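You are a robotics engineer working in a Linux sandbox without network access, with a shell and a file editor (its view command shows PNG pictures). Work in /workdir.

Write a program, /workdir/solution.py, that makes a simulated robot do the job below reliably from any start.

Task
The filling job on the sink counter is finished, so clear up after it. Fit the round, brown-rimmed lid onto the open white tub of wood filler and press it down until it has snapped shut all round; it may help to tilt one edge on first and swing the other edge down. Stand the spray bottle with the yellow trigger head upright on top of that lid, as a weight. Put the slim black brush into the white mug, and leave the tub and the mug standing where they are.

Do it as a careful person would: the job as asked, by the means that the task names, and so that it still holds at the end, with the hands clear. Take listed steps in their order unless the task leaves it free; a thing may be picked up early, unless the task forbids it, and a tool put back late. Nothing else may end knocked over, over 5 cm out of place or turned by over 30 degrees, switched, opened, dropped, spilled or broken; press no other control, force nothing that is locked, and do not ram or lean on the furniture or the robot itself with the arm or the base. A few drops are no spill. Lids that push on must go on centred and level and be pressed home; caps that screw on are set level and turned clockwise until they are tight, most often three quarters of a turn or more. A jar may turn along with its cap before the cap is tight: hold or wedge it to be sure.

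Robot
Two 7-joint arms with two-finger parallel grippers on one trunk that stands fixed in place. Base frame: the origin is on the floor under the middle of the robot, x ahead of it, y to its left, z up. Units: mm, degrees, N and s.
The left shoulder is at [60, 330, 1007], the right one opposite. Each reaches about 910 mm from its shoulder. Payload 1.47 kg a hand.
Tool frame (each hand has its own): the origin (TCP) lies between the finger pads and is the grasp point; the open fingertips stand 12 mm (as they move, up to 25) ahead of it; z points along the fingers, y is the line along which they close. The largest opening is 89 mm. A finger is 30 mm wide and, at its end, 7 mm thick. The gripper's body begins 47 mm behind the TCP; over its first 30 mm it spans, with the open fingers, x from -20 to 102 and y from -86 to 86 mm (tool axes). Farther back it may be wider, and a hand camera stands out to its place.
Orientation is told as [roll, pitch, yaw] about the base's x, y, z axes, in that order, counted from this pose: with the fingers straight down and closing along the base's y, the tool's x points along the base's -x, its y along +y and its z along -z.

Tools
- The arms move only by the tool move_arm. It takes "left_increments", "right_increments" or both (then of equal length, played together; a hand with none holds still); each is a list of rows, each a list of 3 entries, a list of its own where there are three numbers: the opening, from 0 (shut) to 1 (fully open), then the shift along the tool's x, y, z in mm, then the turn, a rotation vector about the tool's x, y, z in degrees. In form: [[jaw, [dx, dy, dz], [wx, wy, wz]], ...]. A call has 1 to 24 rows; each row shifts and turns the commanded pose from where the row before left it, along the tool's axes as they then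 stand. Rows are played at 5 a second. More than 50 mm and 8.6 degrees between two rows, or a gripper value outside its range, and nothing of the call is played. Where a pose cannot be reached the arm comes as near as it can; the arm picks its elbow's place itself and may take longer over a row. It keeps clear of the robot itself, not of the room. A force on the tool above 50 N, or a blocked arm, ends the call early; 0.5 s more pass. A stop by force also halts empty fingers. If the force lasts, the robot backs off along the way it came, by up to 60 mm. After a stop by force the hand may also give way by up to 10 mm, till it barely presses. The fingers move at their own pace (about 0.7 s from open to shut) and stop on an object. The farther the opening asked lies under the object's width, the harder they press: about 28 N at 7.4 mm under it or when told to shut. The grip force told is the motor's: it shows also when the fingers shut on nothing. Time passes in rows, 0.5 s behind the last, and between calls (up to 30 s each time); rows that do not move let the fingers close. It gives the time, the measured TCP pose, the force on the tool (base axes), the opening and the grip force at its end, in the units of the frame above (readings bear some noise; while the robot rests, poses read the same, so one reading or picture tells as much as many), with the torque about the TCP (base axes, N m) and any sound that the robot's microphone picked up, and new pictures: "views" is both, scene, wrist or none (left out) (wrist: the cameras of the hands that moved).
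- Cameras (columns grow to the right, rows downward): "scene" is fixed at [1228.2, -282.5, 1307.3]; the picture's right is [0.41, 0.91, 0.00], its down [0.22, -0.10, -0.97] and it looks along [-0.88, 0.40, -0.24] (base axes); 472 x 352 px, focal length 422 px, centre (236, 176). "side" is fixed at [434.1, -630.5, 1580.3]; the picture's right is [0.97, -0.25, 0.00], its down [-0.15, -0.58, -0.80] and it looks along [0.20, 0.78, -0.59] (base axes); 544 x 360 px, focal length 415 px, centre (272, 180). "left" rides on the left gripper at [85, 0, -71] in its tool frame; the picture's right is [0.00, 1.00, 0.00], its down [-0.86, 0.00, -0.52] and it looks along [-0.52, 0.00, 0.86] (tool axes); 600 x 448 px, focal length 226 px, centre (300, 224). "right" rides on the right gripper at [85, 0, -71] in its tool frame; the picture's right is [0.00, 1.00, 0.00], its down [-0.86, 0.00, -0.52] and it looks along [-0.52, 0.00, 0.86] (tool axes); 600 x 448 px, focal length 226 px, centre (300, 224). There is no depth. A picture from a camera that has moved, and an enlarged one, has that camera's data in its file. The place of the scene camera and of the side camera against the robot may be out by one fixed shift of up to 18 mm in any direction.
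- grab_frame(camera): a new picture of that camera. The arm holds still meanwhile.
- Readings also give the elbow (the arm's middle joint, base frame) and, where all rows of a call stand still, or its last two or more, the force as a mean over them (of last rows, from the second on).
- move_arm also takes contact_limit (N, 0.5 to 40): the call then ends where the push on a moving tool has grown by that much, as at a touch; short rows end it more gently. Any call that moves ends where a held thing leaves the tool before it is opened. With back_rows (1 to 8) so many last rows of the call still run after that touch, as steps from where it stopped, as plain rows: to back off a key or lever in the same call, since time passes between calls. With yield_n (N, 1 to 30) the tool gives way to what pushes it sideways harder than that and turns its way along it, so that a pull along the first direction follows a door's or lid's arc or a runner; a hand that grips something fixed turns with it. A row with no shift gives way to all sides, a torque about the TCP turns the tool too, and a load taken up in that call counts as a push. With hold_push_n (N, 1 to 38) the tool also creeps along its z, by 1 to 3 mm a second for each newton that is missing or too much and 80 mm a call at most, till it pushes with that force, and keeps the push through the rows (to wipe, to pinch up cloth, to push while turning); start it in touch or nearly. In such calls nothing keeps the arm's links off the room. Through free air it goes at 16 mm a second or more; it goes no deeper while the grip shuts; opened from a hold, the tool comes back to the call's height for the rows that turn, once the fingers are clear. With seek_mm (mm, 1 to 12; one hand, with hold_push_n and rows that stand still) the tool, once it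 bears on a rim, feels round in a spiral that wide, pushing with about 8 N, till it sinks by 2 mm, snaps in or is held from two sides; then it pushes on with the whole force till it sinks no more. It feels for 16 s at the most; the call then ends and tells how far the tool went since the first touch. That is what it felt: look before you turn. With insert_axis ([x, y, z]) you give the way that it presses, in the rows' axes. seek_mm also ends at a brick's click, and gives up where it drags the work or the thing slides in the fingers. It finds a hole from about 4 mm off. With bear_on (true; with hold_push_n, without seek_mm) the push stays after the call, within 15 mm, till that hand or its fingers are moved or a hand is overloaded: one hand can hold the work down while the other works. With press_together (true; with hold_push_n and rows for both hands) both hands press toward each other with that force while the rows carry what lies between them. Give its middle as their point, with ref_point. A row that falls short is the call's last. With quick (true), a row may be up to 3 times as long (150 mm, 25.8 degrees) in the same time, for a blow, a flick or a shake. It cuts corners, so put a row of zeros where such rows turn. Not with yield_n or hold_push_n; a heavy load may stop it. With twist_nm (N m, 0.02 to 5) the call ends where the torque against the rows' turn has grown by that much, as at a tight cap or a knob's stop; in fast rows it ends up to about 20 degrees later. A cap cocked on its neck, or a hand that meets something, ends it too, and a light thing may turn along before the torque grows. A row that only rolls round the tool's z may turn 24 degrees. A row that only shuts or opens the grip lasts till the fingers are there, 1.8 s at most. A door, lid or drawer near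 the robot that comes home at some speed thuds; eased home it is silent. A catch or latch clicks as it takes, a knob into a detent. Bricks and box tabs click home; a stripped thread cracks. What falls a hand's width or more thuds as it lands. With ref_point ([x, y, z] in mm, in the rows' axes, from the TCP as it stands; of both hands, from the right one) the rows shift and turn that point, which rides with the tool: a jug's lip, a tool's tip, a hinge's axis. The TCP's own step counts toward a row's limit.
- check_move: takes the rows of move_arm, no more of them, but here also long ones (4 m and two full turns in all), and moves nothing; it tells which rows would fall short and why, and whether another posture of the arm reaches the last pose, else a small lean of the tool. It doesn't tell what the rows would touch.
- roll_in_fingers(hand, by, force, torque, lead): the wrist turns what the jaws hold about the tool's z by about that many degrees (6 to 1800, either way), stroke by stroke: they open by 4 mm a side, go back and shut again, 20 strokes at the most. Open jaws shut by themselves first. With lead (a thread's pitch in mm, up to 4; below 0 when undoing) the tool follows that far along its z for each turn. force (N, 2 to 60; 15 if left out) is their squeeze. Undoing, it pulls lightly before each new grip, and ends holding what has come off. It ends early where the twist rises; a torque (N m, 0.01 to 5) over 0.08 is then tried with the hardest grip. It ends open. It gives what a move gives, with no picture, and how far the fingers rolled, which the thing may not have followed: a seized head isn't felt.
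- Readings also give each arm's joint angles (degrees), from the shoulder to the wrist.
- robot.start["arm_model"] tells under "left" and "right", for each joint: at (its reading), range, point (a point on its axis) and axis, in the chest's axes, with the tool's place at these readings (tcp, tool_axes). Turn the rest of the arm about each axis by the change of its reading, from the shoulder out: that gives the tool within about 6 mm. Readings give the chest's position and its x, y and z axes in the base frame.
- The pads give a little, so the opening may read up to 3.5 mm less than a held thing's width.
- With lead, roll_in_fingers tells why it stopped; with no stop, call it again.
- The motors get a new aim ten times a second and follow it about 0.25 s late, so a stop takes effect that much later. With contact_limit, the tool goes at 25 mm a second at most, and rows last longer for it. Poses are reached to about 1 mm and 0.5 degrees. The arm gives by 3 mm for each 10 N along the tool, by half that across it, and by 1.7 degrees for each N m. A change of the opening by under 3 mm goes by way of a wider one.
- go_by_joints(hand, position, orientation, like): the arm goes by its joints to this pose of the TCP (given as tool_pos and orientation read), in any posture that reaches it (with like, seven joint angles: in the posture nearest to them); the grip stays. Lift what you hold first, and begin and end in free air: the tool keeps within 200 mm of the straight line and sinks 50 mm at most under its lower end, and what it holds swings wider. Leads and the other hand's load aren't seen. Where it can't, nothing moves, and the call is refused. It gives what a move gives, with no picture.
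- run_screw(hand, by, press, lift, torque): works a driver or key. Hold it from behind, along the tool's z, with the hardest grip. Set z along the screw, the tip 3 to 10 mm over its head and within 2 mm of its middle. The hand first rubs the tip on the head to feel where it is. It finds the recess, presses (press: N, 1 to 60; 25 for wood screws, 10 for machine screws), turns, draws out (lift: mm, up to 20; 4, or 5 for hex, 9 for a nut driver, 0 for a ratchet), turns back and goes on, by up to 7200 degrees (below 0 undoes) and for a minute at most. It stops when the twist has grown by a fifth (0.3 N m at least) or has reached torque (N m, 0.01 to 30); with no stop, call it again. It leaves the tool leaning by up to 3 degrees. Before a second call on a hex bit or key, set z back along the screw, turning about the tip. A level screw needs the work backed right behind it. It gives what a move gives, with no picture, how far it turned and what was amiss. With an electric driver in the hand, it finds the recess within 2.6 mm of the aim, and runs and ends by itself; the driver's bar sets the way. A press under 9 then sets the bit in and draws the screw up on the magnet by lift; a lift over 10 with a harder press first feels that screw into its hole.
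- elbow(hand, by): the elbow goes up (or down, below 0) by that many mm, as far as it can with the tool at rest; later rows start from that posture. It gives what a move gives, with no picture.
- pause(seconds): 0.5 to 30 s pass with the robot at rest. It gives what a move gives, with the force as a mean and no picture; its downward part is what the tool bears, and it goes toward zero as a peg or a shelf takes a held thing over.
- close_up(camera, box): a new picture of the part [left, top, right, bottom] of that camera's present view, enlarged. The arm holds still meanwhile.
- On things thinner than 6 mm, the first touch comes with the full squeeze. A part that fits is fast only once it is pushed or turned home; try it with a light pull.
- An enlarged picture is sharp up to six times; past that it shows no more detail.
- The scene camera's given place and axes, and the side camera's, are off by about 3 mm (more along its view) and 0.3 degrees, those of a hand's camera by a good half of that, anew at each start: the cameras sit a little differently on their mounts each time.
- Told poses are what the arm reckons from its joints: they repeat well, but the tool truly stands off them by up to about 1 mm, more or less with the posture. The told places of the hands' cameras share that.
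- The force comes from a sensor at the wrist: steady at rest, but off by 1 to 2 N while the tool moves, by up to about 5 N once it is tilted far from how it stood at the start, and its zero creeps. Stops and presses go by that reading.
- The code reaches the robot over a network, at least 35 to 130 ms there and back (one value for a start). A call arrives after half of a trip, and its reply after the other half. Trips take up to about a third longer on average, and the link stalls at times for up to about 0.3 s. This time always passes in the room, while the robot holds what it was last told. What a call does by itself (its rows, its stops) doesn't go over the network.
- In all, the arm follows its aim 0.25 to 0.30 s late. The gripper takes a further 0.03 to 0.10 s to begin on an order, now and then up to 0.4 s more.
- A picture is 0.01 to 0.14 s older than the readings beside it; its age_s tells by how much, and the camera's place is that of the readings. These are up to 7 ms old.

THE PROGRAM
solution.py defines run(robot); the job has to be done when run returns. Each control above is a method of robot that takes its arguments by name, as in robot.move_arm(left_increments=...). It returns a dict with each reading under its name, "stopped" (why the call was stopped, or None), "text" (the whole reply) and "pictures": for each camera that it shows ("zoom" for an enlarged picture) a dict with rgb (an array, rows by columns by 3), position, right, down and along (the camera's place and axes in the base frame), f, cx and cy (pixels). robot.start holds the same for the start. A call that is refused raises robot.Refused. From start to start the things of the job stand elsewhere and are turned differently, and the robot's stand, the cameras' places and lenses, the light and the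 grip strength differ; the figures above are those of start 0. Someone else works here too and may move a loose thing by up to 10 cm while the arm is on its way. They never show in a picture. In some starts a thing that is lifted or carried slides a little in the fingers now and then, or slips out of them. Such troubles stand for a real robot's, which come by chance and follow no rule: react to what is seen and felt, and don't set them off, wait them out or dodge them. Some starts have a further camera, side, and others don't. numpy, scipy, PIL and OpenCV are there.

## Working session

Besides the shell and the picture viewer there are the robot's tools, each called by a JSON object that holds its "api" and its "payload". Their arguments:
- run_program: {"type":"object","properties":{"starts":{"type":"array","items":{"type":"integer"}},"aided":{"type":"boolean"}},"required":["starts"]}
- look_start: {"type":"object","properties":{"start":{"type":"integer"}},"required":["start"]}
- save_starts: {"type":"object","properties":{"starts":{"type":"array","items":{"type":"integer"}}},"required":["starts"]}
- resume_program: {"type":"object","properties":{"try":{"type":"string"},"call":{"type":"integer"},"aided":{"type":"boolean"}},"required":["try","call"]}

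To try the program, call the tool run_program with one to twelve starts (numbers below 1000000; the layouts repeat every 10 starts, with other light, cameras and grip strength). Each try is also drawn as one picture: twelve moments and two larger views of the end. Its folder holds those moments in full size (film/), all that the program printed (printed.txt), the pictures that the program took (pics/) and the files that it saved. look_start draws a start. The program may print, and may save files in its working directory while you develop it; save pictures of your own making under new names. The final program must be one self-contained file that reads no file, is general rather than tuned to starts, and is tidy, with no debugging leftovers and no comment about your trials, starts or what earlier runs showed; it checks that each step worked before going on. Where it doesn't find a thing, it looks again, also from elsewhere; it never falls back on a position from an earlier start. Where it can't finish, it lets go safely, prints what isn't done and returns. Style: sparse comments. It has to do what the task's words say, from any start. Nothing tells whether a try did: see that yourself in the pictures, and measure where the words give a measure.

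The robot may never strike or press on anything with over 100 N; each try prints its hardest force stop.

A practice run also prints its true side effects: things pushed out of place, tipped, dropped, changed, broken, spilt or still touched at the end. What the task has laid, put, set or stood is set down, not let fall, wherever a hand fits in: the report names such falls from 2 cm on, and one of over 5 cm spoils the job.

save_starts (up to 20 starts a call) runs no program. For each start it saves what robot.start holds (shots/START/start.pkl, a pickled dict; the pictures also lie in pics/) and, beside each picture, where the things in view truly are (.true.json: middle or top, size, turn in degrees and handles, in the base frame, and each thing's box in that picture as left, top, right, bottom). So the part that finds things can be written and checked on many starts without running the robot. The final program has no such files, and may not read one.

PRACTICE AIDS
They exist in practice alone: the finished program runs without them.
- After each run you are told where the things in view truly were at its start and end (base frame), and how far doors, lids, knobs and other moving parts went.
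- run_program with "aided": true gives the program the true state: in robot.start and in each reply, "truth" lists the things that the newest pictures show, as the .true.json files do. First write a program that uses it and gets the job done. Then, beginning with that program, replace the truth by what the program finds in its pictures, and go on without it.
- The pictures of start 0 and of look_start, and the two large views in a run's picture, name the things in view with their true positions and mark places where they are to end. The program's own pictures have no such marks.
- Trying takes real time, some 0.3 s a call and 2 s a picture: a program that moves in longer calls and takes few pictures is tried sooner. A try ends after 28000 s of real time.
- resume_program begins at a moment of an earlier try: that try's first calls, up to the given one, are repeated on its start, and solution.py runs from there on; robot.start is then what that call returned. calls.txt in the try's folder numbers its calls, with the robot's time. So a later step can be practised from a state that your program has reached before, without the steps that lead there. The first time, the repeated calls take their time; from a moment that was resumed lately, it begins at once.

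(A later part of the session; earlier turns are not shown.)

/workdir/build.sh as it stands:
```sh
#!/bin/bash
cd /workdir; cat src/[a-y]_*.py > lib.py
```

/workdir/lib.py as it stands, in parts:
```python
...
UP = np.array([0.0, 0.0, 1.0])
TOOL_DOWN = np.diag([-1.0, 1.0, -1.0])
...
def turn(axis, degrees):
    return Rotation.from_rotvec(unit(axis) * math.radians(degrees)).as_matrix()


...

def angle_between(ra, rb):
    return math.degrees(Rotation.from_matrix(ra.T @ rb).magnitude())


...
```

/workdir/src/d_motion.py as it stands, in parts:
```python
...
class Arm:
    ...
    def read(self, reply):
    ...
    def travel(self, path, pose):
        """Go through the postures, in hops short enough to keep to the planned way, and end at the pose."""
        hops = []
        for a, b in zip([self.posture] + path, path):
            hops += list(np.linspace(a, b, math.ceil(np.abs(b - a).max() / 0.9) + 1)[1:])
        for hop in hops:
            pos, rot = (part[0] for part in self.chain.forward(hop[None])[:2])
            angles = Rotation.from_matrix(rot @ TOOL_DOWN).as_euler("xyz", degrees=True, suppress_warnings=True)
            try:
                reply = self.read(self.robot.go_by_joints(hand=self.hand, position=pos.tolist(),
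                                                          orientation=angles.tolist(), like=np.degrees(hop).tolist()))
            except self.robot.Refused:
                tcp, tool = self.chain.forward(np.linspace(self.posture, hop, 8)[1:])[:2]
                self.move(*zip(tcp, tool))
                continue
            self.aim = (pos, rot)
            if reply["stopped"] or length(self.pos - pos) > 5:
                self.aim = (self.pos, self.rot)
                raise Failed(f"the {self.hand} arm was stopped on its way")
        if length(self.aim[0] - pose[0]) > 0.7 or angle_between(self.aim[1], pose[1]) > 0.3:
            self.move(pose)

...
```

```bash
cd /workdir && cat src/e_ways.py src/f_eyes.py src/g_job.py
```

```text
# ---------------------------------------------------------------- ways to do the steps

LID_INSET = 20.0  # how far the lid's middle stays on the counter while its rim overhangs
PINCH = np.array([0.0, 0.0, LID_R + 25 - 11])  # the lid's middle in the hand that pinches its rim
NECK_H, NECK_WIDTH = 184.0, 49.0
BRUSH_GAP = 26.0


def ring(middle, radius, count=12):
    return np.array([middle + heading(a) * radius for a in np.arange(count) * 360 / count])


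def facing(arm, point):
    """The level direction from the arm's shoulder to the point."""
    return unit(at(point - arm.chain.shoulder, 0))


def tip_offset(rot, opening=0.0):
    """From a spot on a level surface to the TCP, when the fingertips stand on it."""
    reach = tip_reach(opening)
    corners = np.array([[x, y * (opening / 2 + 7), reach] for x in (-15, 15) for y in (-1, 1)]) @ rot.T
    return -corners[corners[:, 2] < corners[:, 2].min() + 2].mean(0) * [1, 1, 0] - UP * corners[:, 2].min()


def camera_pose(eye, target, roll=0.0):
    """The tool pose that puts its camera at eye, with the target in the free part of the picture."""
    along = unit(target - eye)
    right = turn(along, roll) @ unit(np.cross(UP, along))
    along = turn(right, -12) @ along
    rot = np.array([right, np.cross(along, right), along]).T @ CAMERA_AXES
    rot = Rotation.from_matrix(rot).as_matrix()
    return eye - rot @ CAMERA_PLACE, rot


def fingertip_ways(arms, spots, touch, lift=45.0):
    """Ways to come down on the first spot with shut fingers and pass over the others."""
    ways = []
    for arm, lean, yaw in itertools.product(arms, (0, 15, 30), range(-90, 91, 30)):
        out = facing(arm, spots[0])
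        rot = turn(np.cross(UP, out), -lean) @ turn(UP, azimuth(out) + yaw) @ TOOL_DOWN
        offset = tip_offset(rot)
        stops = [Stop(spots[0] + offset + UP * lift, rot, 0)] + [Stop(spot + offset, rot, 0, touch) for spot in spots]
        stops.append(Stop(spots[-1] + offset + UP * lift, rot, 0, touch))
        ways.append(Way(arm, stops, 0.3 * lean + 0.03 * abs(yaw), offset=offset))
    return ways


def hooked_pose(tub, rot, middle, tilt, over, high):
    """The hand's pose with the lid's far edge at the tub's far rim; middle is the lid's in the tool frame."""
    ahead = rot[:, 2]
    tipped = turn(np.cross(UP, ahead), tilt)
    hinge = rot @ middle + ahead * TUB_R
    return tub + ahead * (TUB_R + over) + UP * (TUB_H + high) - tipped @ hinge, tipped @ rot


def lid_ways(arms, room, lid, swings=(0, -25, 25)):
    """Ways to pinch the overhanging rim of a lid at this place and hook it on the tub."""
    counter, tub, ways = room.counter, room.things["tub"], []
    for arm, side, slant, swing in itertools.product(arms, (-1, 1), range(-36, 37, 9), swings):
        ahead = turn(UP, slant) @ counter.inward
        rot = tool_axes(ahead, np.cross(UP, ahead) * side)
        pos = lid + UP * (LID_H / 2 + 0.5) - rot @ PINCH
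        load = Load("lid", np.vstack([ring(lid, LID_R), ring(lid + UP * LID_H, LID_R)]), (pos, rot))
        end = turn(UP, swing) @ rot
        above = hooked_pose(tub, end, PINCH, 0, 0, 45)
        stops = [Stop(pos - ahead * 45, rot, 30, ["lid"]), Stop(pos, rot, 30, ["lid"]),
                 Stop(pos + UP * 25, rot, 10, ["counter"], load),
                 Stop(at(pos + counter.inward * 25, above[0][2]), rot, 10, (), load), Stop(*above, 10, (), load),
                 Stop(*hooked_pose(tub, end, PINCH, 20, 8, 0), 10, ["tub"], load),
                 Stop(*hooked_pose(tub, end, PINCH, 10, -45, 10), 17, ["tub", "lid"])]
        ways.append(Way(arm, stops, 0.15 * abs(slant) + 0.1 * abs(swing)))
    return ways


def nudge_ways(arms, lid, out):
    """Ways to push the lid's rim in from the side out, with the flank of the shut fingers."""
    ways = []
    for arm, lean, roll, side in itertools.product(arms, (0, 15, 30, 45), range(-30, 31, 15), (1, -1)):
        rot = turn(out, roll) @ turn(np.cross(UP, out), -lean) @ tool_axes(-UP, out * side)
        pos = lid + UP * 4 + out * (LID_R + lean / 15) + rot @ [15 * side, 0, -15]
        stops = [Stop(pos + out * 12 + UP * 45, rot, 0), Stop(pos + out * 12, rot, 0, ["lid", "tub"]),
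                 Stop(pos - out * 7, rot, 0, ["lid", "tub"])]
        ways.append(Way(arm, stops, 0.5 * lean + 0.1 * abs(roll)))
    return ways


def bottle_ways(arms, room, goal):
    """Ways to take the bottle by its neck and stand it on the goal."""
    foot, ways = room.things["bottle"], []
    points = np.vstack([ring(foot + UP * h, BOTTLE_R, 8) for h in (0, 75, 150, 260)])
    off_wall = -room.counter.axes[:, 1] * 15
    for arm, slant, dip, swing in itertools.product(arms, range(-60, 61, 15), (0, 15), range(-60, 61, 20)):
        level = turn(UP, slant) @ facing(arm, foot)
        ahead = turn(np.cross(UP, level), dip) @ level
        rot = tool_axes(ahead, UP)
        pos = foot + UP * NECK_H - ahead * 10
        load = Load("bottle", points, (pos, rot))
        spin = turn(UP, azimuth(facing(arm, goal)) + swing - azimuth(level))
        end, high = goal + spin @ (pos - foot), goal[2] - foot[2] + 22
        stops = [Stop(pos - level * 85, rot, 76), Stop(pos, rot, 76, ["bottle"]),
                 Stop(pos + UP * 15 + off_wall, rot, 48, ["counter", "wall"], load),
                 Stop(pos + UP * high + off_wall, rot, 48, (), load),
                 Stop(end + UP * 22, spin @ rot, 48, (), load), Stop(end, spin @ rot, 48, ["lid", "tub"], load),
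                 Stop(end - spin @ level * 85, spin @ rot, 76, ["bottle"])]
        ways.append(Way(arm, stops, 0.1 * dip + 0.06 * angle_between(spin, np.eye(3))))
    return ways


def brush_grip(room, end, grip, lean, roll, side):
    """The pose that pinches the brush grip mm from the end that goes in first."""
    axis = room.brush_axis * end
    rot = turn(axis, roll) @ turn(np.cross(UP, axis), -lean) @ tool_axes(-UP, axis * side)
    spot = at(room.things["brush"] + axis * (BRUSH_L / 2 - grip), room.counter.top + 1)
    corner = np.array([-15 * np.sign(lean) * side, 0, tip_reach(BRUSH_GAP)])
    return spot + UP * (BRUSH_GAP / 2 + 7) * abs(rot[2, 1]) - rot @ corner, rot


def brush_load(room, end, pose):
    """The brush in the hand; its first point is the end that goes in first."""
    return Load("brush", room.things["brush"] + np.linspace(0.5, -0.5, 7)[:, None] * room.brush_axis * end * BRUSH_L, pose)


def brush_pick_ways(arms, room):
    """Ways to pinch the brush; the head is to go into the mug first where it can."""
    ways = []
    grips = ((1, 130, 0), (1, 112, 4), (-1, 102, 15))
    for arm, (end, grip, cost), lean, roll, side in itertools.product(arms, grips, range(0, 61, 15), (-6, 0, 6), (1, -1)):
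        pos, rot = brush_grip(room, end, grip, lean, roll, side)
        load = brush_load(room, end, (pos, rot))
        back = unit(UP - rot[:, 2])
        stops = [Stop(pos + back * 55, rot, BRUSH_GAP), Stop(pos, rot, BRUSH_GAP, ["brush", "counter"]),
                 Stop(pos + back * 25, rot, 10, ["counter"], load), Stop(pos + back * 70, rot, 10, (), load)]
        cost += 0.15 * abs(lean - 15) + 2 * abs(roll)
        ways.append(Way(arm, stops, cost, grip=(end, grip, lean, roll, side), load=load))
    return ways


def brush_drop_ways(arm, mug, load):
    """Ways to lower the held brush aslant until its end is on the mug's floor."""
    tip, axis, ways = load.points[0], unit(load.points[0] - load.points[-1]), []
    for bearing, roll in itertools.product(range(0, 360, 30), range(0, 360, 45)):
        level = heading(bearing)
        slanted = turn(np.cross(UP, level), 66) @ level
        rot = tool_axes(slanted, turn(slanted, roll) @ -level) @ tool_axes(axis, UP).T
        if rot[2, 2] > 0.1 or rot[:, 2] @ facing(arm, mug) < -0.3:
            continue
        pos = mug + level * 15 + UP * 7 - rot @ tip
        stops = [Stop(pos + UP * (MUG_H + 25), rot, 10, (), load), Stop(pos, rot, 10, ["mug", "counter"], load),
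                 Stop(pos - rot[:, 2] * 45 + UP * 15, rot, 30, ["mug", "brush"])]
        ways.append(Way(arm, stops, 0.04 * min(roll, 360 - roll)))
    return ways


def watch_ways(arm, target, distances=(150, 220, 290), heights=(380, 450)):
    """Places near the arm's shoulder from which its camera sees the target."""
    out, ways = facing(arm, target), []
    aside = np.cross(UP, out) * (1 if arm.hand == "left" else -1)
    for reach, wide, high in itertools.product(distances, (-140, -70, 0, 70), heights):
        eye = at(arm.chain.shoulder + out * reach + aside * wide, target[2] + high)
        ways.append(Way(arm, [Stop(*camera_pose(eye, target), arm.asked)], -0.08 * wide + 0.02 * reach))
    return ways


class Eyes:
    """Takes the pictures and keeps the room's things where they are seen."""

    def __init__(self, robot, room, arms):
        self.robot, self.room = robot, room
        self.arms = {arm.hand: arm for arm in arms}
        self.first = robot.start["pictures"]
        self.mounts = {}
        for hand, arm in self.arms.items():
            picture = self.first[hand]
            axes = np.array([picture["right"], picture["down"], picture["along"]])
            self.mounts[hand] = ((picture["position"] - arm.pos) @ arm.rot, axes @ arm.rot)

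    def lens(self, camera):
        """The camera as it stands now, with its first picture."""
        picture = dict(self.first[camera])
        if camera in self.arms:
            arm, (place, axes) = self.arms[camera], self.mounts[camera]
            picture["position"] = arm.pos + arm.rot @ place
            picture["right"], picture["down"], picture["along"] = axes @ arm.rot.T
        return picture

    def zoom(self, camera, points):
        """A picture enlarged on the points, or None if they are out of view."""
        view = View(self.lens(camera), False)
        pixels = view.pixels(points)
        if np.all((pixels > 0) & (pixels < view.size), 1).mean() < 0.4:
            return None
        low, high = np.clip(pixels.min(0), 0, view.size), np.clip(pixels.max(0), 0, view.size)
        half = view.size / 2 * np.clip(((high - low) / view.size).max(), 1 / 5, 1)
        middle = np.clip((low + high) / 2, half, view.size - half)
        box = np.round(np.concatenate([middle - half, middle + half])).astype(int).tolist()
        return self.robot.close_up(camera=camera, box=box)


# ---------------------------------------------------------------- the job

SHUT_H, SEATED_H = 92.0, 93.6  # the lid's top over the counter when snapped shut, and when it only sits on the tub


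class Job:
    def __init__(self, robot):
        self.room = Room()
        self.things = self.room.things
        self.arms = [Arm(robot, self.room, hand) for hand in HANDS]
        self.arms[0].other, self.arms[1].other = self.arms[::-1]
        self.eyes = Eyes(robot, self.room, self.arms)
        self.waiting = {}
        self.top_felt = False

    def withdraw(self, *arms):
        """Send the arms to where they are out of the way and watch the counter."""
        for arm in arms or self.arms:
            if length(arm.pos - self.waiting.get(arm.hand, np.zeros(3))) > 5:
                middle = at(np.mean(list(self.things.values()), 0), self.room.counter.top + 40)
                begin(watch_ways(arm, middle), "a place to wait", 25)
                self.waiting[arm.hand] = arm.pos

    def start(self, ways, what, need=6.0):
        """Begin the best way; an arm that stands in it goes first."""
        busy = [arm for arm in self.arms if length(arm.pos - self.waiting.get(arm.hand, np.zeros(3))) > 5]
        own = [way for way in ways if [way.arm] == busy]
        if own:
            try:
                return begin(own, what, need, least=45)
            except Failed:
                pass
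        self.withdraw()
        return begin(ways, what, need)

    def locate(self, name):
        """Where the thing is now; looks from the waiting places if it is not seen from here."""
        if not self.eyes.find(name):
            self.withdraw()
            if not self.eyes.find(name) and not self.look_round(name):
                raise Failed(f"the {name} is nowhere to be seen")
        return self.things[name]

    def look_round(self, name):
        return False

    def drift(self, name):
        """How far the thing stands from where it was last seen."""
        before = self.things[name]
        return self.locate(name) - before

    # The lid

    def pinch_spot(self):
        """A place at the front edge that the lid can slide to and be pinched at."""
        counter, lid = self.room.counter, self.things["lid"]
        best = (-np.inf, None)
        for along in (0, 40, -40, 80, -80, 120, 160, -120, 200, 250):
            spot = lid + counter.edge * along + counter.inward * (LID_INSET - counter.inset(lid))
            path = np.linspace(lid, spot, 12) + UP * 5
            gaps = np.min([self.room.thing_distance(name, path) for name in self.things if name != "lid"]
                          + [counter.SINK_U - counter.local(path)[:, 0]], 0) - LID_R
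            ends = min((spot - counter.corner) @ counter.edge, counter.EDGE_LENGTH - (spot - counter.corner) @ counter.edge)
            if ends < LID_R:
                continue
            self.things["lid"] = spot
            ways = best_ways(lid_ways(self.arms, self.room, spot), 3)
            self.things["lid"] = lid
            if ways:
                worth = ways[0].worth - 0.05 * abs(along) + 2 * min(0, gaps.min() - min(gaps[0], 8))
                best = max(best, (worth, spot), key=lambda pair: pair[0])
            if best[0] > 45:
                break
        if best[1] is None:
            raise Failed("there is no place at the counter's edge where the lid can be pinched")
        return best[1]

    def touch(self, way, spot, depth=8.0):
        """Feel with the fingertips for the surface at the spot; gives its height."""
        arm = way.arm
        arm.move((spot + way.offset + UP * depth, arm.aim[1]), step=15)
        if not arm.feel(-UP * (depth + 6)):
            arm.shift(UP * 45)
            raise Failed("the fingertips did not meet the lid")
        return arm.pos[2] - way.offset[2]

    def slide_lid(self):
        """Slide the lid until its rim overhangs the counter's edge."""
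        counter = self.room.counter
        spot, way = self.pinch_spot(), None
        for _ in range(10):
            lid = self.things["lid"]
            if abs(counter.inset(lid) - LID_INSET) < 3 and abs((spot - lid) @ counter.edge) < 20:
                return
            finger = UP * LID_H + counter.inward * 10
            if not way:
                way = self.start(fingertip_ways(self.arms, [lid + finger, spot + finger], ["lid"]), "the lid")
                if length(self.drift("lid")) > 15:
                    self.withdraw()
                    spot, way = self.pinch_spot(), None
                    continue
            height = self.touch(way, self.things["lid"] + finger)
            if not self.top_felt:
                self.room.set_top(height - LID_H + 0.3)
                self.top_felt, spot = True, at(spot, counter.top)
            if self.eyes.check("lid"):
                way.arm.shift(-UP * 5.5)
                way.arm.shift(at(spot - self.things["lid"], 0), step=6)
            way.arm.shift(UP * 50)
            if length(self.locate("lid") - spot) > 40:
                way = None
        raise Failed("the lid would not slide to the counter's edge")

    def hook_lid(self):
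        """Pinch the overhanging rim, hook the far edge on the tub, swing the near edge down and let go."""
        way = self.start(lid_ways(self.arms, self.room, self.things["lid"]), "the lid's rim", 3)
        arm, (_, pinch, lift, rise, above, _, _) = way.arm, way.stops
        if length(self.drift("lid")) > 6:
            raise Failed("the lid was moved")
        if not arm.play([pinch.pose], 6, 5, contact_limit=6):
            arm.move(way.stops[0].pose)
            raise Failed("the fingers met something at the lid")
        arm.take(lift.load, 6, 13)
        arm.carry(lift.pose, step=8)
        arm.carry(rise.pose, above.pose)
        for _ in range(4):
            middle, tub = self.eyes.lid_and_tub(arm)
            pose = hooked_pose(tub, above.pose[1], middle, 0, 0, 45)
            if length(pose[0] - arm.aim[0]) < 6:
                break
            arm.carry(pose)

        def hooked(tilt, over, high):
            return hooked_pose(tub, above.pose[1], middle, tilt, over, high)

        arm.carry(hooked(20, 7, 20), step=10, degrees=4)
        arm.carry(hooked(20, 7, -1), step=3)
        arm.carry(hooked(20, 1.5, 0.5), step=1.5)
        arm.carry(hooked(10, 0.5, 0.5), degrees=1.5)
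        arm.shift(UP * 2)
        arm.release(17)
        self.things["lid"] = self.things["tub"] + UP * (SEATED_H - LID_H)
        arm.shift(-arm.aim[1][:, 2] * 25, step=3)
        arm.shift(-above.pose[1][:, 2] * 25 + UP * 30)

    def press_lid(self):
        """Centre the lid on the tub and press it until it has snapped shut all round."""
        top = self.room.counter.top
        for _ in range(5):
            spots = [self.things["lid"] + UP * LID_H]
            spots += list(ring(spots[0], 44, 4))
            way = self.start(fingertip_ways(self.arms, spots, ["lid", "tub"]), "the lid on the tub")
            arm, drift = way.arm, self.drift("lid")
            if self.things["lid"][2] < top + TUB_H / 2:
                raise Failed("the lid has come off the tub")
            if length(drift) > 15:
                continue
            spots = [at(spot + drift, top + SEATED_H) for spot in spots]
            if self.touch(way, spots[0], 14) - top < SEATED_H + 1.8:
                heights = [self.press(way, spot) - top for spot in spots]
                arm.shift(UP * 35)
                if self.snapped and max(heights) < SHUT_H + 1.5 or max(heights) < SHUT_H + 0.4:
                    self.things["lid"] = at(self.things["lid"], top + SHUT_H - LID_H)
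                    self.things["tub"] = at(self.things["lid"], top)
                    return
                continue
            heights = []
            for spot in spots[1:]:
                arm.shift(UP * 14)
                heights.append(self.touch(way, spot, 14))
            arm.shift(UP * 45)
            low = unit(np.array([heights[2] - heights[0], heights[3] - heights[1], 1e-6]))
            way = self.start(nudge_ways(self.arms, self.things["lid"], low), "the lid's low side")
            way.arm.move(way.stops[1].pose, step=10)
            way.arm.play([way.stops[2].pose], 2, 5, contact_limit=8)
            way.arm.move(way.stops[1].pose, way.stops[0].pose, step=10)
        raise Failed("the lid has not snapped shut")

    snapped = False

    def press(self, way, spot):
        """Press on the spot with about 27 N; gives its height under that force."""
        arm = way.arm
        arm.move((spot + way.offset + UP * 3, arm.aim[1]), step=15)
        rest = arm.force[2]
        for depth in (14, 6, 3, 3):
            arm.shift(-UP * depth, step=2.5)
            self.snapped |= "snap" in arm.reply["text"]
            if arm.force[2] - rest > 24:
                break
        height = arm.pos[2] - way.offset[2]
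        arm.move((spot + way.offset + UP * 8, arm.aim[1]), step=8)
        return height

    def close_tub(self):
        self.locate("tub")
        if self.locate("lid")[2] < self.room.counter.top + TUB_H / 2:
            self.slide_lid()
            self.hook_lid()
        self.press_lid()

    # The bottle

    def stand_bottle(self):
        self.withdraw()
        self.locate("bottle")
        goal = self.locate("lid") + UP * LID_H
        way = self.start(bottle_ways(self.arms, self.room, goal), "the bottle", 4)
        arm, (before, grasp, lift, rise, above, down, away) = way.arm, way.stops
        drift = self.drift("bottle")
        if length(drift) > 10:
            raise Failed("the bottle was moved")
        arm.shift(drift)
        if not arm.play([(grasp.pose[0] + drift, grasp.pose[1])], 10, 5, contact_limit=4):
            arm.move(before.pose)
            raise Failed("the fingers met something at the bottle")
        empty = arm.weigh(); m0 = np.array(arm.reply[arm.hand + "_moment"])
        arm.take(lift.load, NECK_WIDTH - 8, NECK_WIDTH + 6)
        arm.carry((lift.pose[0] + drift, lift.pose[1]), step=5)
        print("weight", arm.weigh() - empty, np.array(arm.reply[arm.hand + "_moment"]) - m0, arm.opening)
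        arm.carry(rise.pose, above.pose, step=20, degrees=4)
        print("weight", arm.weigh() - empty, np.array(arm.reply[arm.hand + "_moment"]) - m0, arm.opening)
        self.eyes.check("bottle")
        drift = self.drift("lid")
        arm.carry((above.pose[0] + drift - UP * 10, above.pose[1]), step=10)
        if not arm.feel(-UP * 22, 3.0):
            raise Failed("the bottle did not meet the lid")
        print("down", arm.pos - down.pose[0], arm.weigh() - empty)
        arm.release(76)
        self.things["bottle"] = goal + drift
        arm.shift(away.pose[0] - down.pose[0], step=12)
        self.withdraw()
        if length(self.locate("bottle") - self.locate("lid") - UP * LID_H) > 20:
            raise Failed("the bottle does not stand on the middle of the lid")

    # The brush

    def brush_way(self):
        """The best way to pinch the brush among those that let it go into the mug."""
        rated, drops = [], {}
        for way in best_ways(brush_pick_ways(self.arms, self.room), 5)[:14]:
            if rated and max(worth for worth, _ in rated) > way.worth + 66:
                break
            found = best_ways(brush_drop_ways(way.arm, self.things["mug"], way.load))
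            if found:
                rated.append((way.worth + found[0].worth, way))
        if not rated:
            raise Failed("there is no way to bring the brush into the mug")
        return max(rated, key=lambda pair: pair[0])[1]

    def stow_brush(self):
        self.withdraw()
        self.locate("mug")
        self.locate("brush")
        way = begin([self.brush_way()], "the brush", 5)
        arm, axis = way.arm, self.room.brush_axis
        if length(self.drift("brush")) > 10 or axis @ self.room.brush_axis < 0.98:
            raise Failed("the brush was moved")
        pos, rot = brush_grip(self.room, *way.grip)
        back = way.stops[0].pose[0] - way.stops[1].pose[0]
        arm.move((pos + back * 0.4, rot), (pos + UP * 4, rot), step=12)
        if arm.feel(-UP * 7):
            arm.shift(UP * 1.0)
        print("brush", way.grip, arm.hand, arm.pos - pos)
        arm.take(brush_load(self.room, way.grip[0], (pos, rot)), 4, 13)
        print(arm.opening)
        arm.carry((pos + back * 1.3, rot), step=10)
        self.eyes.check("brush")
        way = begin(brush_drop_ways(arm, self.things["mug"], arm.load), "the mug")
        self.eyes.check("brush")
        drift = self.drift("mug")
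        _, (pos, rot), (away, _) = (stop.pose for stop in way.stops)
        arm.carry((arm.aim[0] + drift, rot))
        met = arm.feel(pos + drift - UP * 8 - arm.aim[0], 2.0, 4)
        print("in mug", met, arm.pos - pos - drift, arm.opening)
        arm.shift(UP * 2)
        arm.release(30)
        del self.things["brush"]
        arm.shift(away - pos, step=8)
        self.withdraw()
        self.eyes.check("mug")
```

```bash
cd /workdir && cat deveyes.py sol_dev.py devres.py showlook.py devworld.py tools_truth.py; ls runs; ls runs/015_start0 | head -30
```

```text
from devworld import *
import lib,pickle,os
SIZE={'lid':(59,10),'tub':(55,89),'mug':(42,80),'bottle':(44,297),'brush':(75,10)}
class TruthEyes(Eyes):
    n=0
    def state(self):
        return {h:dict(pos=a.pos,rot=a.rot,opening=a.opening,posture=a.posture,load=a.load and (a.load.name,a.load.points)) for h,a in self.arms.items()}
    def dump(self,label,pics,T):
        self.n+=1
        for p in pics.values():
            p['rgb']=cv2.imencode('.png',p['rgb'])[1]
        pickle.dump(dict(label=label,pics=pics,truth=T,arms=self.state(),things=dict(self.room.things),axis=self.room.brush_axis),open('look_%03d.pkl'%self.n,'wb'))
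    def shoot(self,name,cams=None):
        foot=self.room.things[name]; r,h=SIZE[name]
        for a in self.arms.values():
            if a.load and a.load.name==name:
                P=a.pos+a.load.points@a.rot.T; foot=at(P.mean(0),P[:,2].min()); h=max(h,P[:,2].max()-foot[2])
        pts=np.vstack([ring(foot+UP*z,r+25) for z in (-10,h+10)]); pics={}; T={}
        for c in cams or self.first:
            rep=self.zoom(c,pts)
            if rep: pics[c]=dict(rep['pictures']['zoom']); T.update(tr(rep))
        self.dump(name,pics,T); return T
    def check(self,name):
        T=self.shoot(name); t=T.get(NAMES[name])
        if not t: print('unseen',name); return False
        old=self.room.things[name]
        if not any(a.load and a.load.name==name for a in self.arms.values()):
            set_truth(self.room,{NAMES[name]:t})
            if name=='lid' and t['centre'][2]>1000: self.room.things[name][2]=t['centre'][2]-5
        print('  saw',name,t['centre'],'tilt',t['tilt'],'yaw',t['yaw'],t['foot_top_z'],'moved %.0f'%length(old-self.room.things[name]))
        return True
    find=check
    def lid_and_tub(self,arm):
        rep=self.robot.grab_frame(camera=arm.hand); T=tr(rep)
        self.dump('pair',{arm.hand:dict(rep['pictures'][arm.hand])},T)
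        P=np.vstack([arm.pos+arm.load.points@arm.rot.T]+[ring(self.room.things['tub']+UP*z,62) for z in (0,89)])
        rep=self.zoom(arm.hand,P); T.update(tr(rep)); self.dump('pair',{arm.hand:dict(rep['pictures']['zoom'])},T)
        set_truth(self.room,{NAMES['tub']:T[NAMES['tub']]})
        m=(np.array(T['lid']['centre'])-arm.pos)@arm.rot; print('  in hand',m,'tilt',T['lid']['tilt']); m[1]=PINCH[1]
        return m,self.room.things['tub']
    def full(self,label):
        pics={};T={}
        for c in self.first:
            rep=self.robot.grab_frame(camera=c); pics[c]=dict(rep['pictures'][c]); T.update(tr(rep))
        self.dump(label,pics,T)
def dev_run(robot):
    lib.Eyes=TruthEyes
    job=Job(robot); T=tr(robot.start); room,_=make(robot,T); job.room.counter=room.counter; set_truth(job.room,T)
    pickle.dump({k:v for k,v in robot.start.items() if k!='pictures'},open('start.pkl','wb'))
    job.eyes.dump('start',{c:dict(p) for c,p in robot.start['pictures'].items()},T)
    mid=job.things['lid']+UP*20
    for a in job.arms:
        eye=a.pos+a.rot@CAMERA_PLACE; a.move(camera_pose(at(eye,max(eye[2],1380)),mid))
    job.eyes.full('survey')
    for n in job.things: job.eyes.check(n)
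    job.withdraw(); job.eyes.full('watch')
    for step in (job.close_tub,job.stand_bottle,job.stow_brush):
        for k in range(3):
            try: step(); print(step.__name__,'done',job.arms[0].reply['clock']); break
            except Failed as e:
                print(step.__name__,'FAILED',e,[ (a.hand,a.opening,a.reply['stopped']) for a in job.arms]); job.eyes.full('failed')
                if any(a.load for a in job.arms): return
                job.withdraw()
    job.eyes.full('end')
import sys
sys.path.insert(0,'/workdir')
from deveyes import *
def run(robot):
    dev_run(robot)
from deveyes import *
def resumed(robot,s):
    S=pickle.load(open('/workdir/shots/%d/start.pkl'%s,'rb'))
    robot.start['pictures']=S['pictures']
    for k in S: robot.start.setdefault(k,S[k])
    robot.start.update({k:v for k,v in robot.pause(seconds=.5).items() if k not in('pictures',)})
    T={}
    for c in S['pictures']: T.update({t['name']:t for t in json.load(open('/workdir/shots/%d/pics/000_%s.true.json'%(s,c)))['things']})
    return make(robot,T)
import json
import pickle,sys,cv2,numpy as np
from PIL import Image,ImageDraw
def load(f):
    d=pickle.load(open(f,'rb'))
    for p in d['pics'].values(): p['rgb']=cv2.imdecode(p['rgb'],1)
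    return d
if __name__=='__main__':
    rows=[]
    for f in sys.argv[1:]:
        d=load(f); row=[]
        for c in ('right','left','scene','side'):
            im=Image.new('RGB',(450,336))
            if c in d['pics']: im=Image.fromarray(d['pics'][c]['rgb']).resize((450,336),Image.LANCZOS)
            ImageDraw.Draw(im).text((3,3),f.split('/')[-2]+' '+f[-7:-4]+' '+d['label']+' '+c,fill=(255,255,0)); row.append(np.array(im))
        rows.append(np.hstack(row))
    Image.fromarray(np.vstack(rows)).save('/workdir/pics/m.png')
from lib import *
CORN={0:(435,-319),1:(432,-385),2:(405,-359),3:(400,-355),4:(94,-535),5:(403,-356),6:(403,-354),7:(470,-357),8:(372,-390),9:(401,-356)}
BOT={0:(662,207),1:(617,182),2:(611,188),3:(572,175),4:(615,-320),5:(624,175),6:(630,169),7:(695,175),8:(590,138),9:(578,181)}
NAMES={'lid':'lid','tub':'wood filler tub','mug':'enamel mug','bottle':'spray bottle of green cleaner','brush':'black detail brush'}
def set_truth(room,T):
    for k,n in NAMES.items():
        if n in T:
            room.things[k]=at(T[n]['centre'],T[n]['foot_top_z'][0])
            if k=='brush': room.brush_axis=heading(T[n]['yaw']); room.things[k][2]=950; room.things[k]+=np.cross(UP,room.brush_axis)*6.5
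def make(robot,T):
    room=Room(); b=np.array(T[NAMES['bottle']]['centre'][:2])
    k=min(BOT,key=lambda k:length(b-BOT[k]))
    room.counter=Counter(at(CORN[k],945),-90.2 if k==4 else -45.2); set_truth(room,T)
    arms=[Arm(robot,room,h) for h in HANDS]; arms[0].other,arms[1].other=arms[1],arms[0]
    return room,arms
class Fake:
    def __init__(s,start): s.start=start
def park(arm):
    sg=1 if arm.hand=='left' else -1
    q,ok=arm.chain.solve(arm.posture[None],np.array([200,sg*480,1300.]),turn(UP,sg*30)@TOOL_DOWN,30)
    arm.posture=q[0]; p,R=arm.chain.forward(q)[:2]; arm.pos,arm.rot=p[0],R[0]; arm.aim=(p[0],R[0])
import devlib
np.set_printoptions(precision=1,suppress=True)
def tr(reply): return {t['name']:t for t in reply['truth']}
def ring(c,r,n=12): return np.array([c+heading(a)*r for a in np.arange(0,360,360/n)])
def snap(robot,P,r,label,cams=('scene','side'),names=('lid','tub')):
    for c in cams:
        if c in robot.start['pictures']:
            pic=robot.start['pictures'][c]; u=devlib.proj(pic,P); H,W=pic['rgb'].shape[:2]; s=pic['f']*r/((np.asarray(P)-pic['position'])@pic['along'])
            sx=min(s*W/H,W/2); sy=sx*H/W
            cx=np.clip(u[0],sx,W-sx); cy=np.clip(u[1],sy,H-sy)
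            rep=robot.close_up(camera=c,box=[int(cx-sx),int(cy-sy),int(cx+sx),int(cy+sy)])
    T=tr(rep)
    print(label,[(n,T[NAMES[n]]['centre'],T[NAMES[n]]['tilt'],T[NAMES[n]]['foot_top_z']) for n in names if NAMES[n] in T])
    return T
def extra(rep):
    return [l for l in rep['text'].split('\n') if not l.startswith(('left_','right_','clock','chest','left joints','right joints'))]
def rest(arm):
    sg=1 if arm.hand=='left' else -1
    begin([Way(arm,[Stop(np.array([x,sg*y,1300.]),turn(UP,sg*yaw)@TOOL_DOWN,arm.asked)]) for x in (200,280) for y in (330,420,500) for yaw in (0,30)],'rest',25)
def tip_ways(arms,points,lift=35,touch=('lid',)):
    ways=[]
    for arm in arms:
        out=unit(at(points[0]-arm.chain.shoulder,0))
        for lean in (0,15,30):
            for yaw in range(-90,91,30):
                R=turn(np.cross(UP,out),-lean)@turn(UP,azimuth(out)+yaw)@TOOL_DOWN
                low=max(np.array([[x,y,24.8] for x in(-15,15) for y in (-7,7)])@-R[2]); off=-R[:,2]*24.8; off[2]=low
                st=[Stop(points[0]+off+UP*lift,R,0)]+[Stop(p+off,R,0,touch) for p in points]+[Stop(points[-1]+off+UP*lift,R,0,touch)]
                ways.append(Way(arm,st,lean*.3+abs(yaw)*.03,off=off))
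    return ways
import json,glob,pickle,numpy as np
def truth(s):
    T={}
    for f in sorted(glob.glob(f'shots/{s}/pics/*.true.json')):
        for t in json.load(open(f))['things']:
            T.setdefault(t['name'],t)
    return T
def start(s): return pickle.load(open(f'shots/{s}/start.pkl','rb'))
002_start3
003_start3
004_start7
005_start7
006_start7
007_start12
007_start7
008_start7
009_start7
010_start7
011_start7
012_start7
013_start7
014_start7
015_start0
015_start7
016_start0
017_start0
018_start0
019_start0
020_start0
021_start0
calls.txt
film
film.png
look_001.pkl
look_002.pkl
look_003.pkl
look_004.pkl
look_005.pkl
look_006.pkl
look_007.pkl
look_008.pkl
look_009.pkl
look_010.pkl
look_011.pkl
look_012.pkl
look_013.pkl
look_014.pkl
look_015.pkl
look_016.pkl
look_017.pkl
look_018.pkl
look_019.pkl
look_020.pkl
look_021.pkl
look_022.pkl
look_023.pkl
look_024.pkl
look_025.pkl
look_026.pkl
look_027.pkl
```

```bash
cd /workdir && python - <<'EOF'
import re
p='src/d_motion.py'; s=open(p).read()
s=s.replace('''            angles = Rotation.from_matrix(rot @ TOOL_DOWN).as_euler("xyz", degrees=True, suppress_warnings=True)
''','')
s=s.replace('''position=pos.tolist(),
                                                          orientation=angles.tolist(), like=np.degrees(hop).tolist()))''','''position=pos.tolist(),
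                                                          orientation=orientation(rot), like=np.degrees(hop).tolist()))''')
open(p,'w').write(s)
p='src/a_geom.py'; s=open(p).read()
s=s.replace('''def angle_between(ra, rb):''','''def orientation(rot):
    """Roll, pitch and yaw of the tool, as the robot counts them."""
    m = rot @ TOOL_DOWN
    yaw = math.atan2(m[1, 0], m[0, 0])
    m = turn(UP, -math.degrees(yaw)) @ m
    return np.degrees([math.atan2(-m[1, 2], m[1, 1]), math.atan2(-m[2, 0], m[0, 0]), yaw]).tolist()


def angle_between(ra, rb):''')
open(p,'w').write(s)
EOF
./build.sh && python - <<'EOF'
from lib import *
rng=np.random.default_rng(0); e=0
for k in range(2000):
    a=rng.uniform(-180,180,3); 
    if k%2: a[1]=rng.choice([-90,90])
    R=Rotation.from_euler('xyz',a,degrees=True).as_matrix()@TOOL_DOWN
    R2=Rotation.from_euler('xyz',orientation(R),degrees=True).as_matrix()@TOOL_DOWN
    e=max(e,angle_between(R,R2))
print(e)
EOF
cat runs/015_start0/printed.txt | head -80; sed -n 1,12p runs/015_start0/calls.txt | cut -c1-220
```

```text
4.949760882097638e-14
  saw lid [581.0, -213.0, 950.0] tilt 0 yaw -45.0 [945.0, 954.0] moved 0
  saw tub [685.0, -109.0, 990.0] tilt 0 yaw 164.0 [945.0, 1034.0] moved 0
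  saw mug [768.0, 24.0, 985.0] tilt 0 yaw -45.0 [945.0, 1025.0] moved 0
  saw bottle [662.0, 207.0, 1064.0] tilt 0 yaw -45.0 [945.0, 1183.0] moved 0
  saw brush [638.0, 60.0, 949.0] tilt 1 yaw -123.0 [944.0, 955.0] moved 0
  saw tub [685.0, -109.0, 990.0] tilt 0 yaw 164.0 [945.0, 1034.0] moved 0
  saw lid [581.0, -213.0, 950.0] tilt 0 yaw -45.0 [945.0, 954.0] moved 0
  saw lid [581.0, -213.0, 950.0] tilt 0 yaw -45.0 [945.0, 954.0] moved 0
  saw lid [581.0, -212.0, 950.0] tilt 0 yaw -45.0 [945.0, 954.0] moved 1
  saw lid [483.0, -194.0, 950.0] tilt 0 yaw -46.0 [945.0, 955.0] moved 100
  saw lid [483.0, -194.0, 950.0] tilt 0 yaw -46.0 [945.0, 955.0] moved 0
  saw lid [479.0, -194.0, 950.0] tilt 0 yaw -46.0 [945.0, 955.0] moved 4
  saw lid [479.0, -194.0, 950.0] tilt 0 yaw -46.0 [945.0, 955.0] moved 0
  in hand [ 0.6  1.5 72.9] tilt 1
  saw lid [686.0, -109.0, 1037.0] tilt 3 yaw -46.0 [1028.0, 1046.0] moved 3
  saw lid [686.0, -109.0, 1034.0] tilt 0 yaw -45.0 [1030.0, 1039.0] moved 3
close_tub done 158.9
  saw bottle [662.0, 207.0, 1064.0] tilt 0 yaw -45.0 [945.0, 1183.0] moved 0
  saw lid [687.0, -108.0, 1034.0] tilt 0 yaw -45.0 [1030.0, 1039.0] moved 2
/workdir/lib.py:895: UserWarning: Gimbal lock detected. Setting third angle to zero since it is not possible to uniquely determine all angles.
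  return begin(ways, what, need)
  saw bottle [662.0, 207.0, 1064.0] tilt 0 yaw -45.0 [945.0, 1183.0] moved 0
weight [ 0.1  0.1 -5.8] [-0.1  0.   0. ] 49.9
weight [ 0.1  0.3 -5.6] [-0.1  0.   0. ] 49.9
  saw bottle [687.0, -107.0, 1180.0] tilt 0 yaw -37.0 [1061.0, 1300.0] moved 0
  saw lid [687.0, -108.0, 1034.0] tilt 0 yaw -45.0 [1030.0, 1039.0] moved 0
down [ 0.1 -0.2  0.3] [ 0.2  0.5 -3.7]
  saw bottle [687.0, -107.0, 1158.0] tilt 0 yaw -37.0 [1039.0, 1277.0] moved 1
  saw lid [687.0, -108.0, 1034.0] tilt 0 yaw -45.0 [1030.0, 1039.0] moved 0
stand_bottle done 214.8
  saw mug [768.0, 24.0, 985.0] tilt 0 yaw -45.0 [945.0, 1025.0] moved 0
  saw brush [638.0, 60.0, 949.0] tilt 1 yaw -123.0 [944.0, 955.0] moved 0
  saw brush [638.0, 60.0, 949.0] tilt 1 yaw -123.0 [944.0, 955.0] moved 0
brush (-1, 102, 30, -6, -1) left [-0.4 -0.2 -0.4]
9.3
  saw brush [567.0, -34.0, 1018.0] tilt 1 yaw -127.0 [1013.0, 1024.0] moved 0
  saw brush [759.0, -38.0, 1212.0] tilt 72 yaw -97.0 [1142.0, 1283.0] moved 0
  saw mug [768.0, 24.0, 985.0] tilt 0 yaw -45.0 [945.0, 1025.0] moved 0
in mug False [ 1.  -0.3 -8.4] 9.3
  saw mug [765.0, 20.0, 985.0] tilt 0 yaw -46.0 [945.0, 1025.0] moved 5
stow_brush done 214.8
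1 1.4 s move_arm
2 3.5 s move_arm
3 3.6 s grab_frame
4 3.6 s grab_frame
5 3.7 s grab_frame
6 3.8 s grab_frame
7 3.9 s close_up
8 3.9 s close_up
9 4.0 s close_up
10 4.1 s close_up
11 4.2 s close_up
12 4.2 s close_up
```

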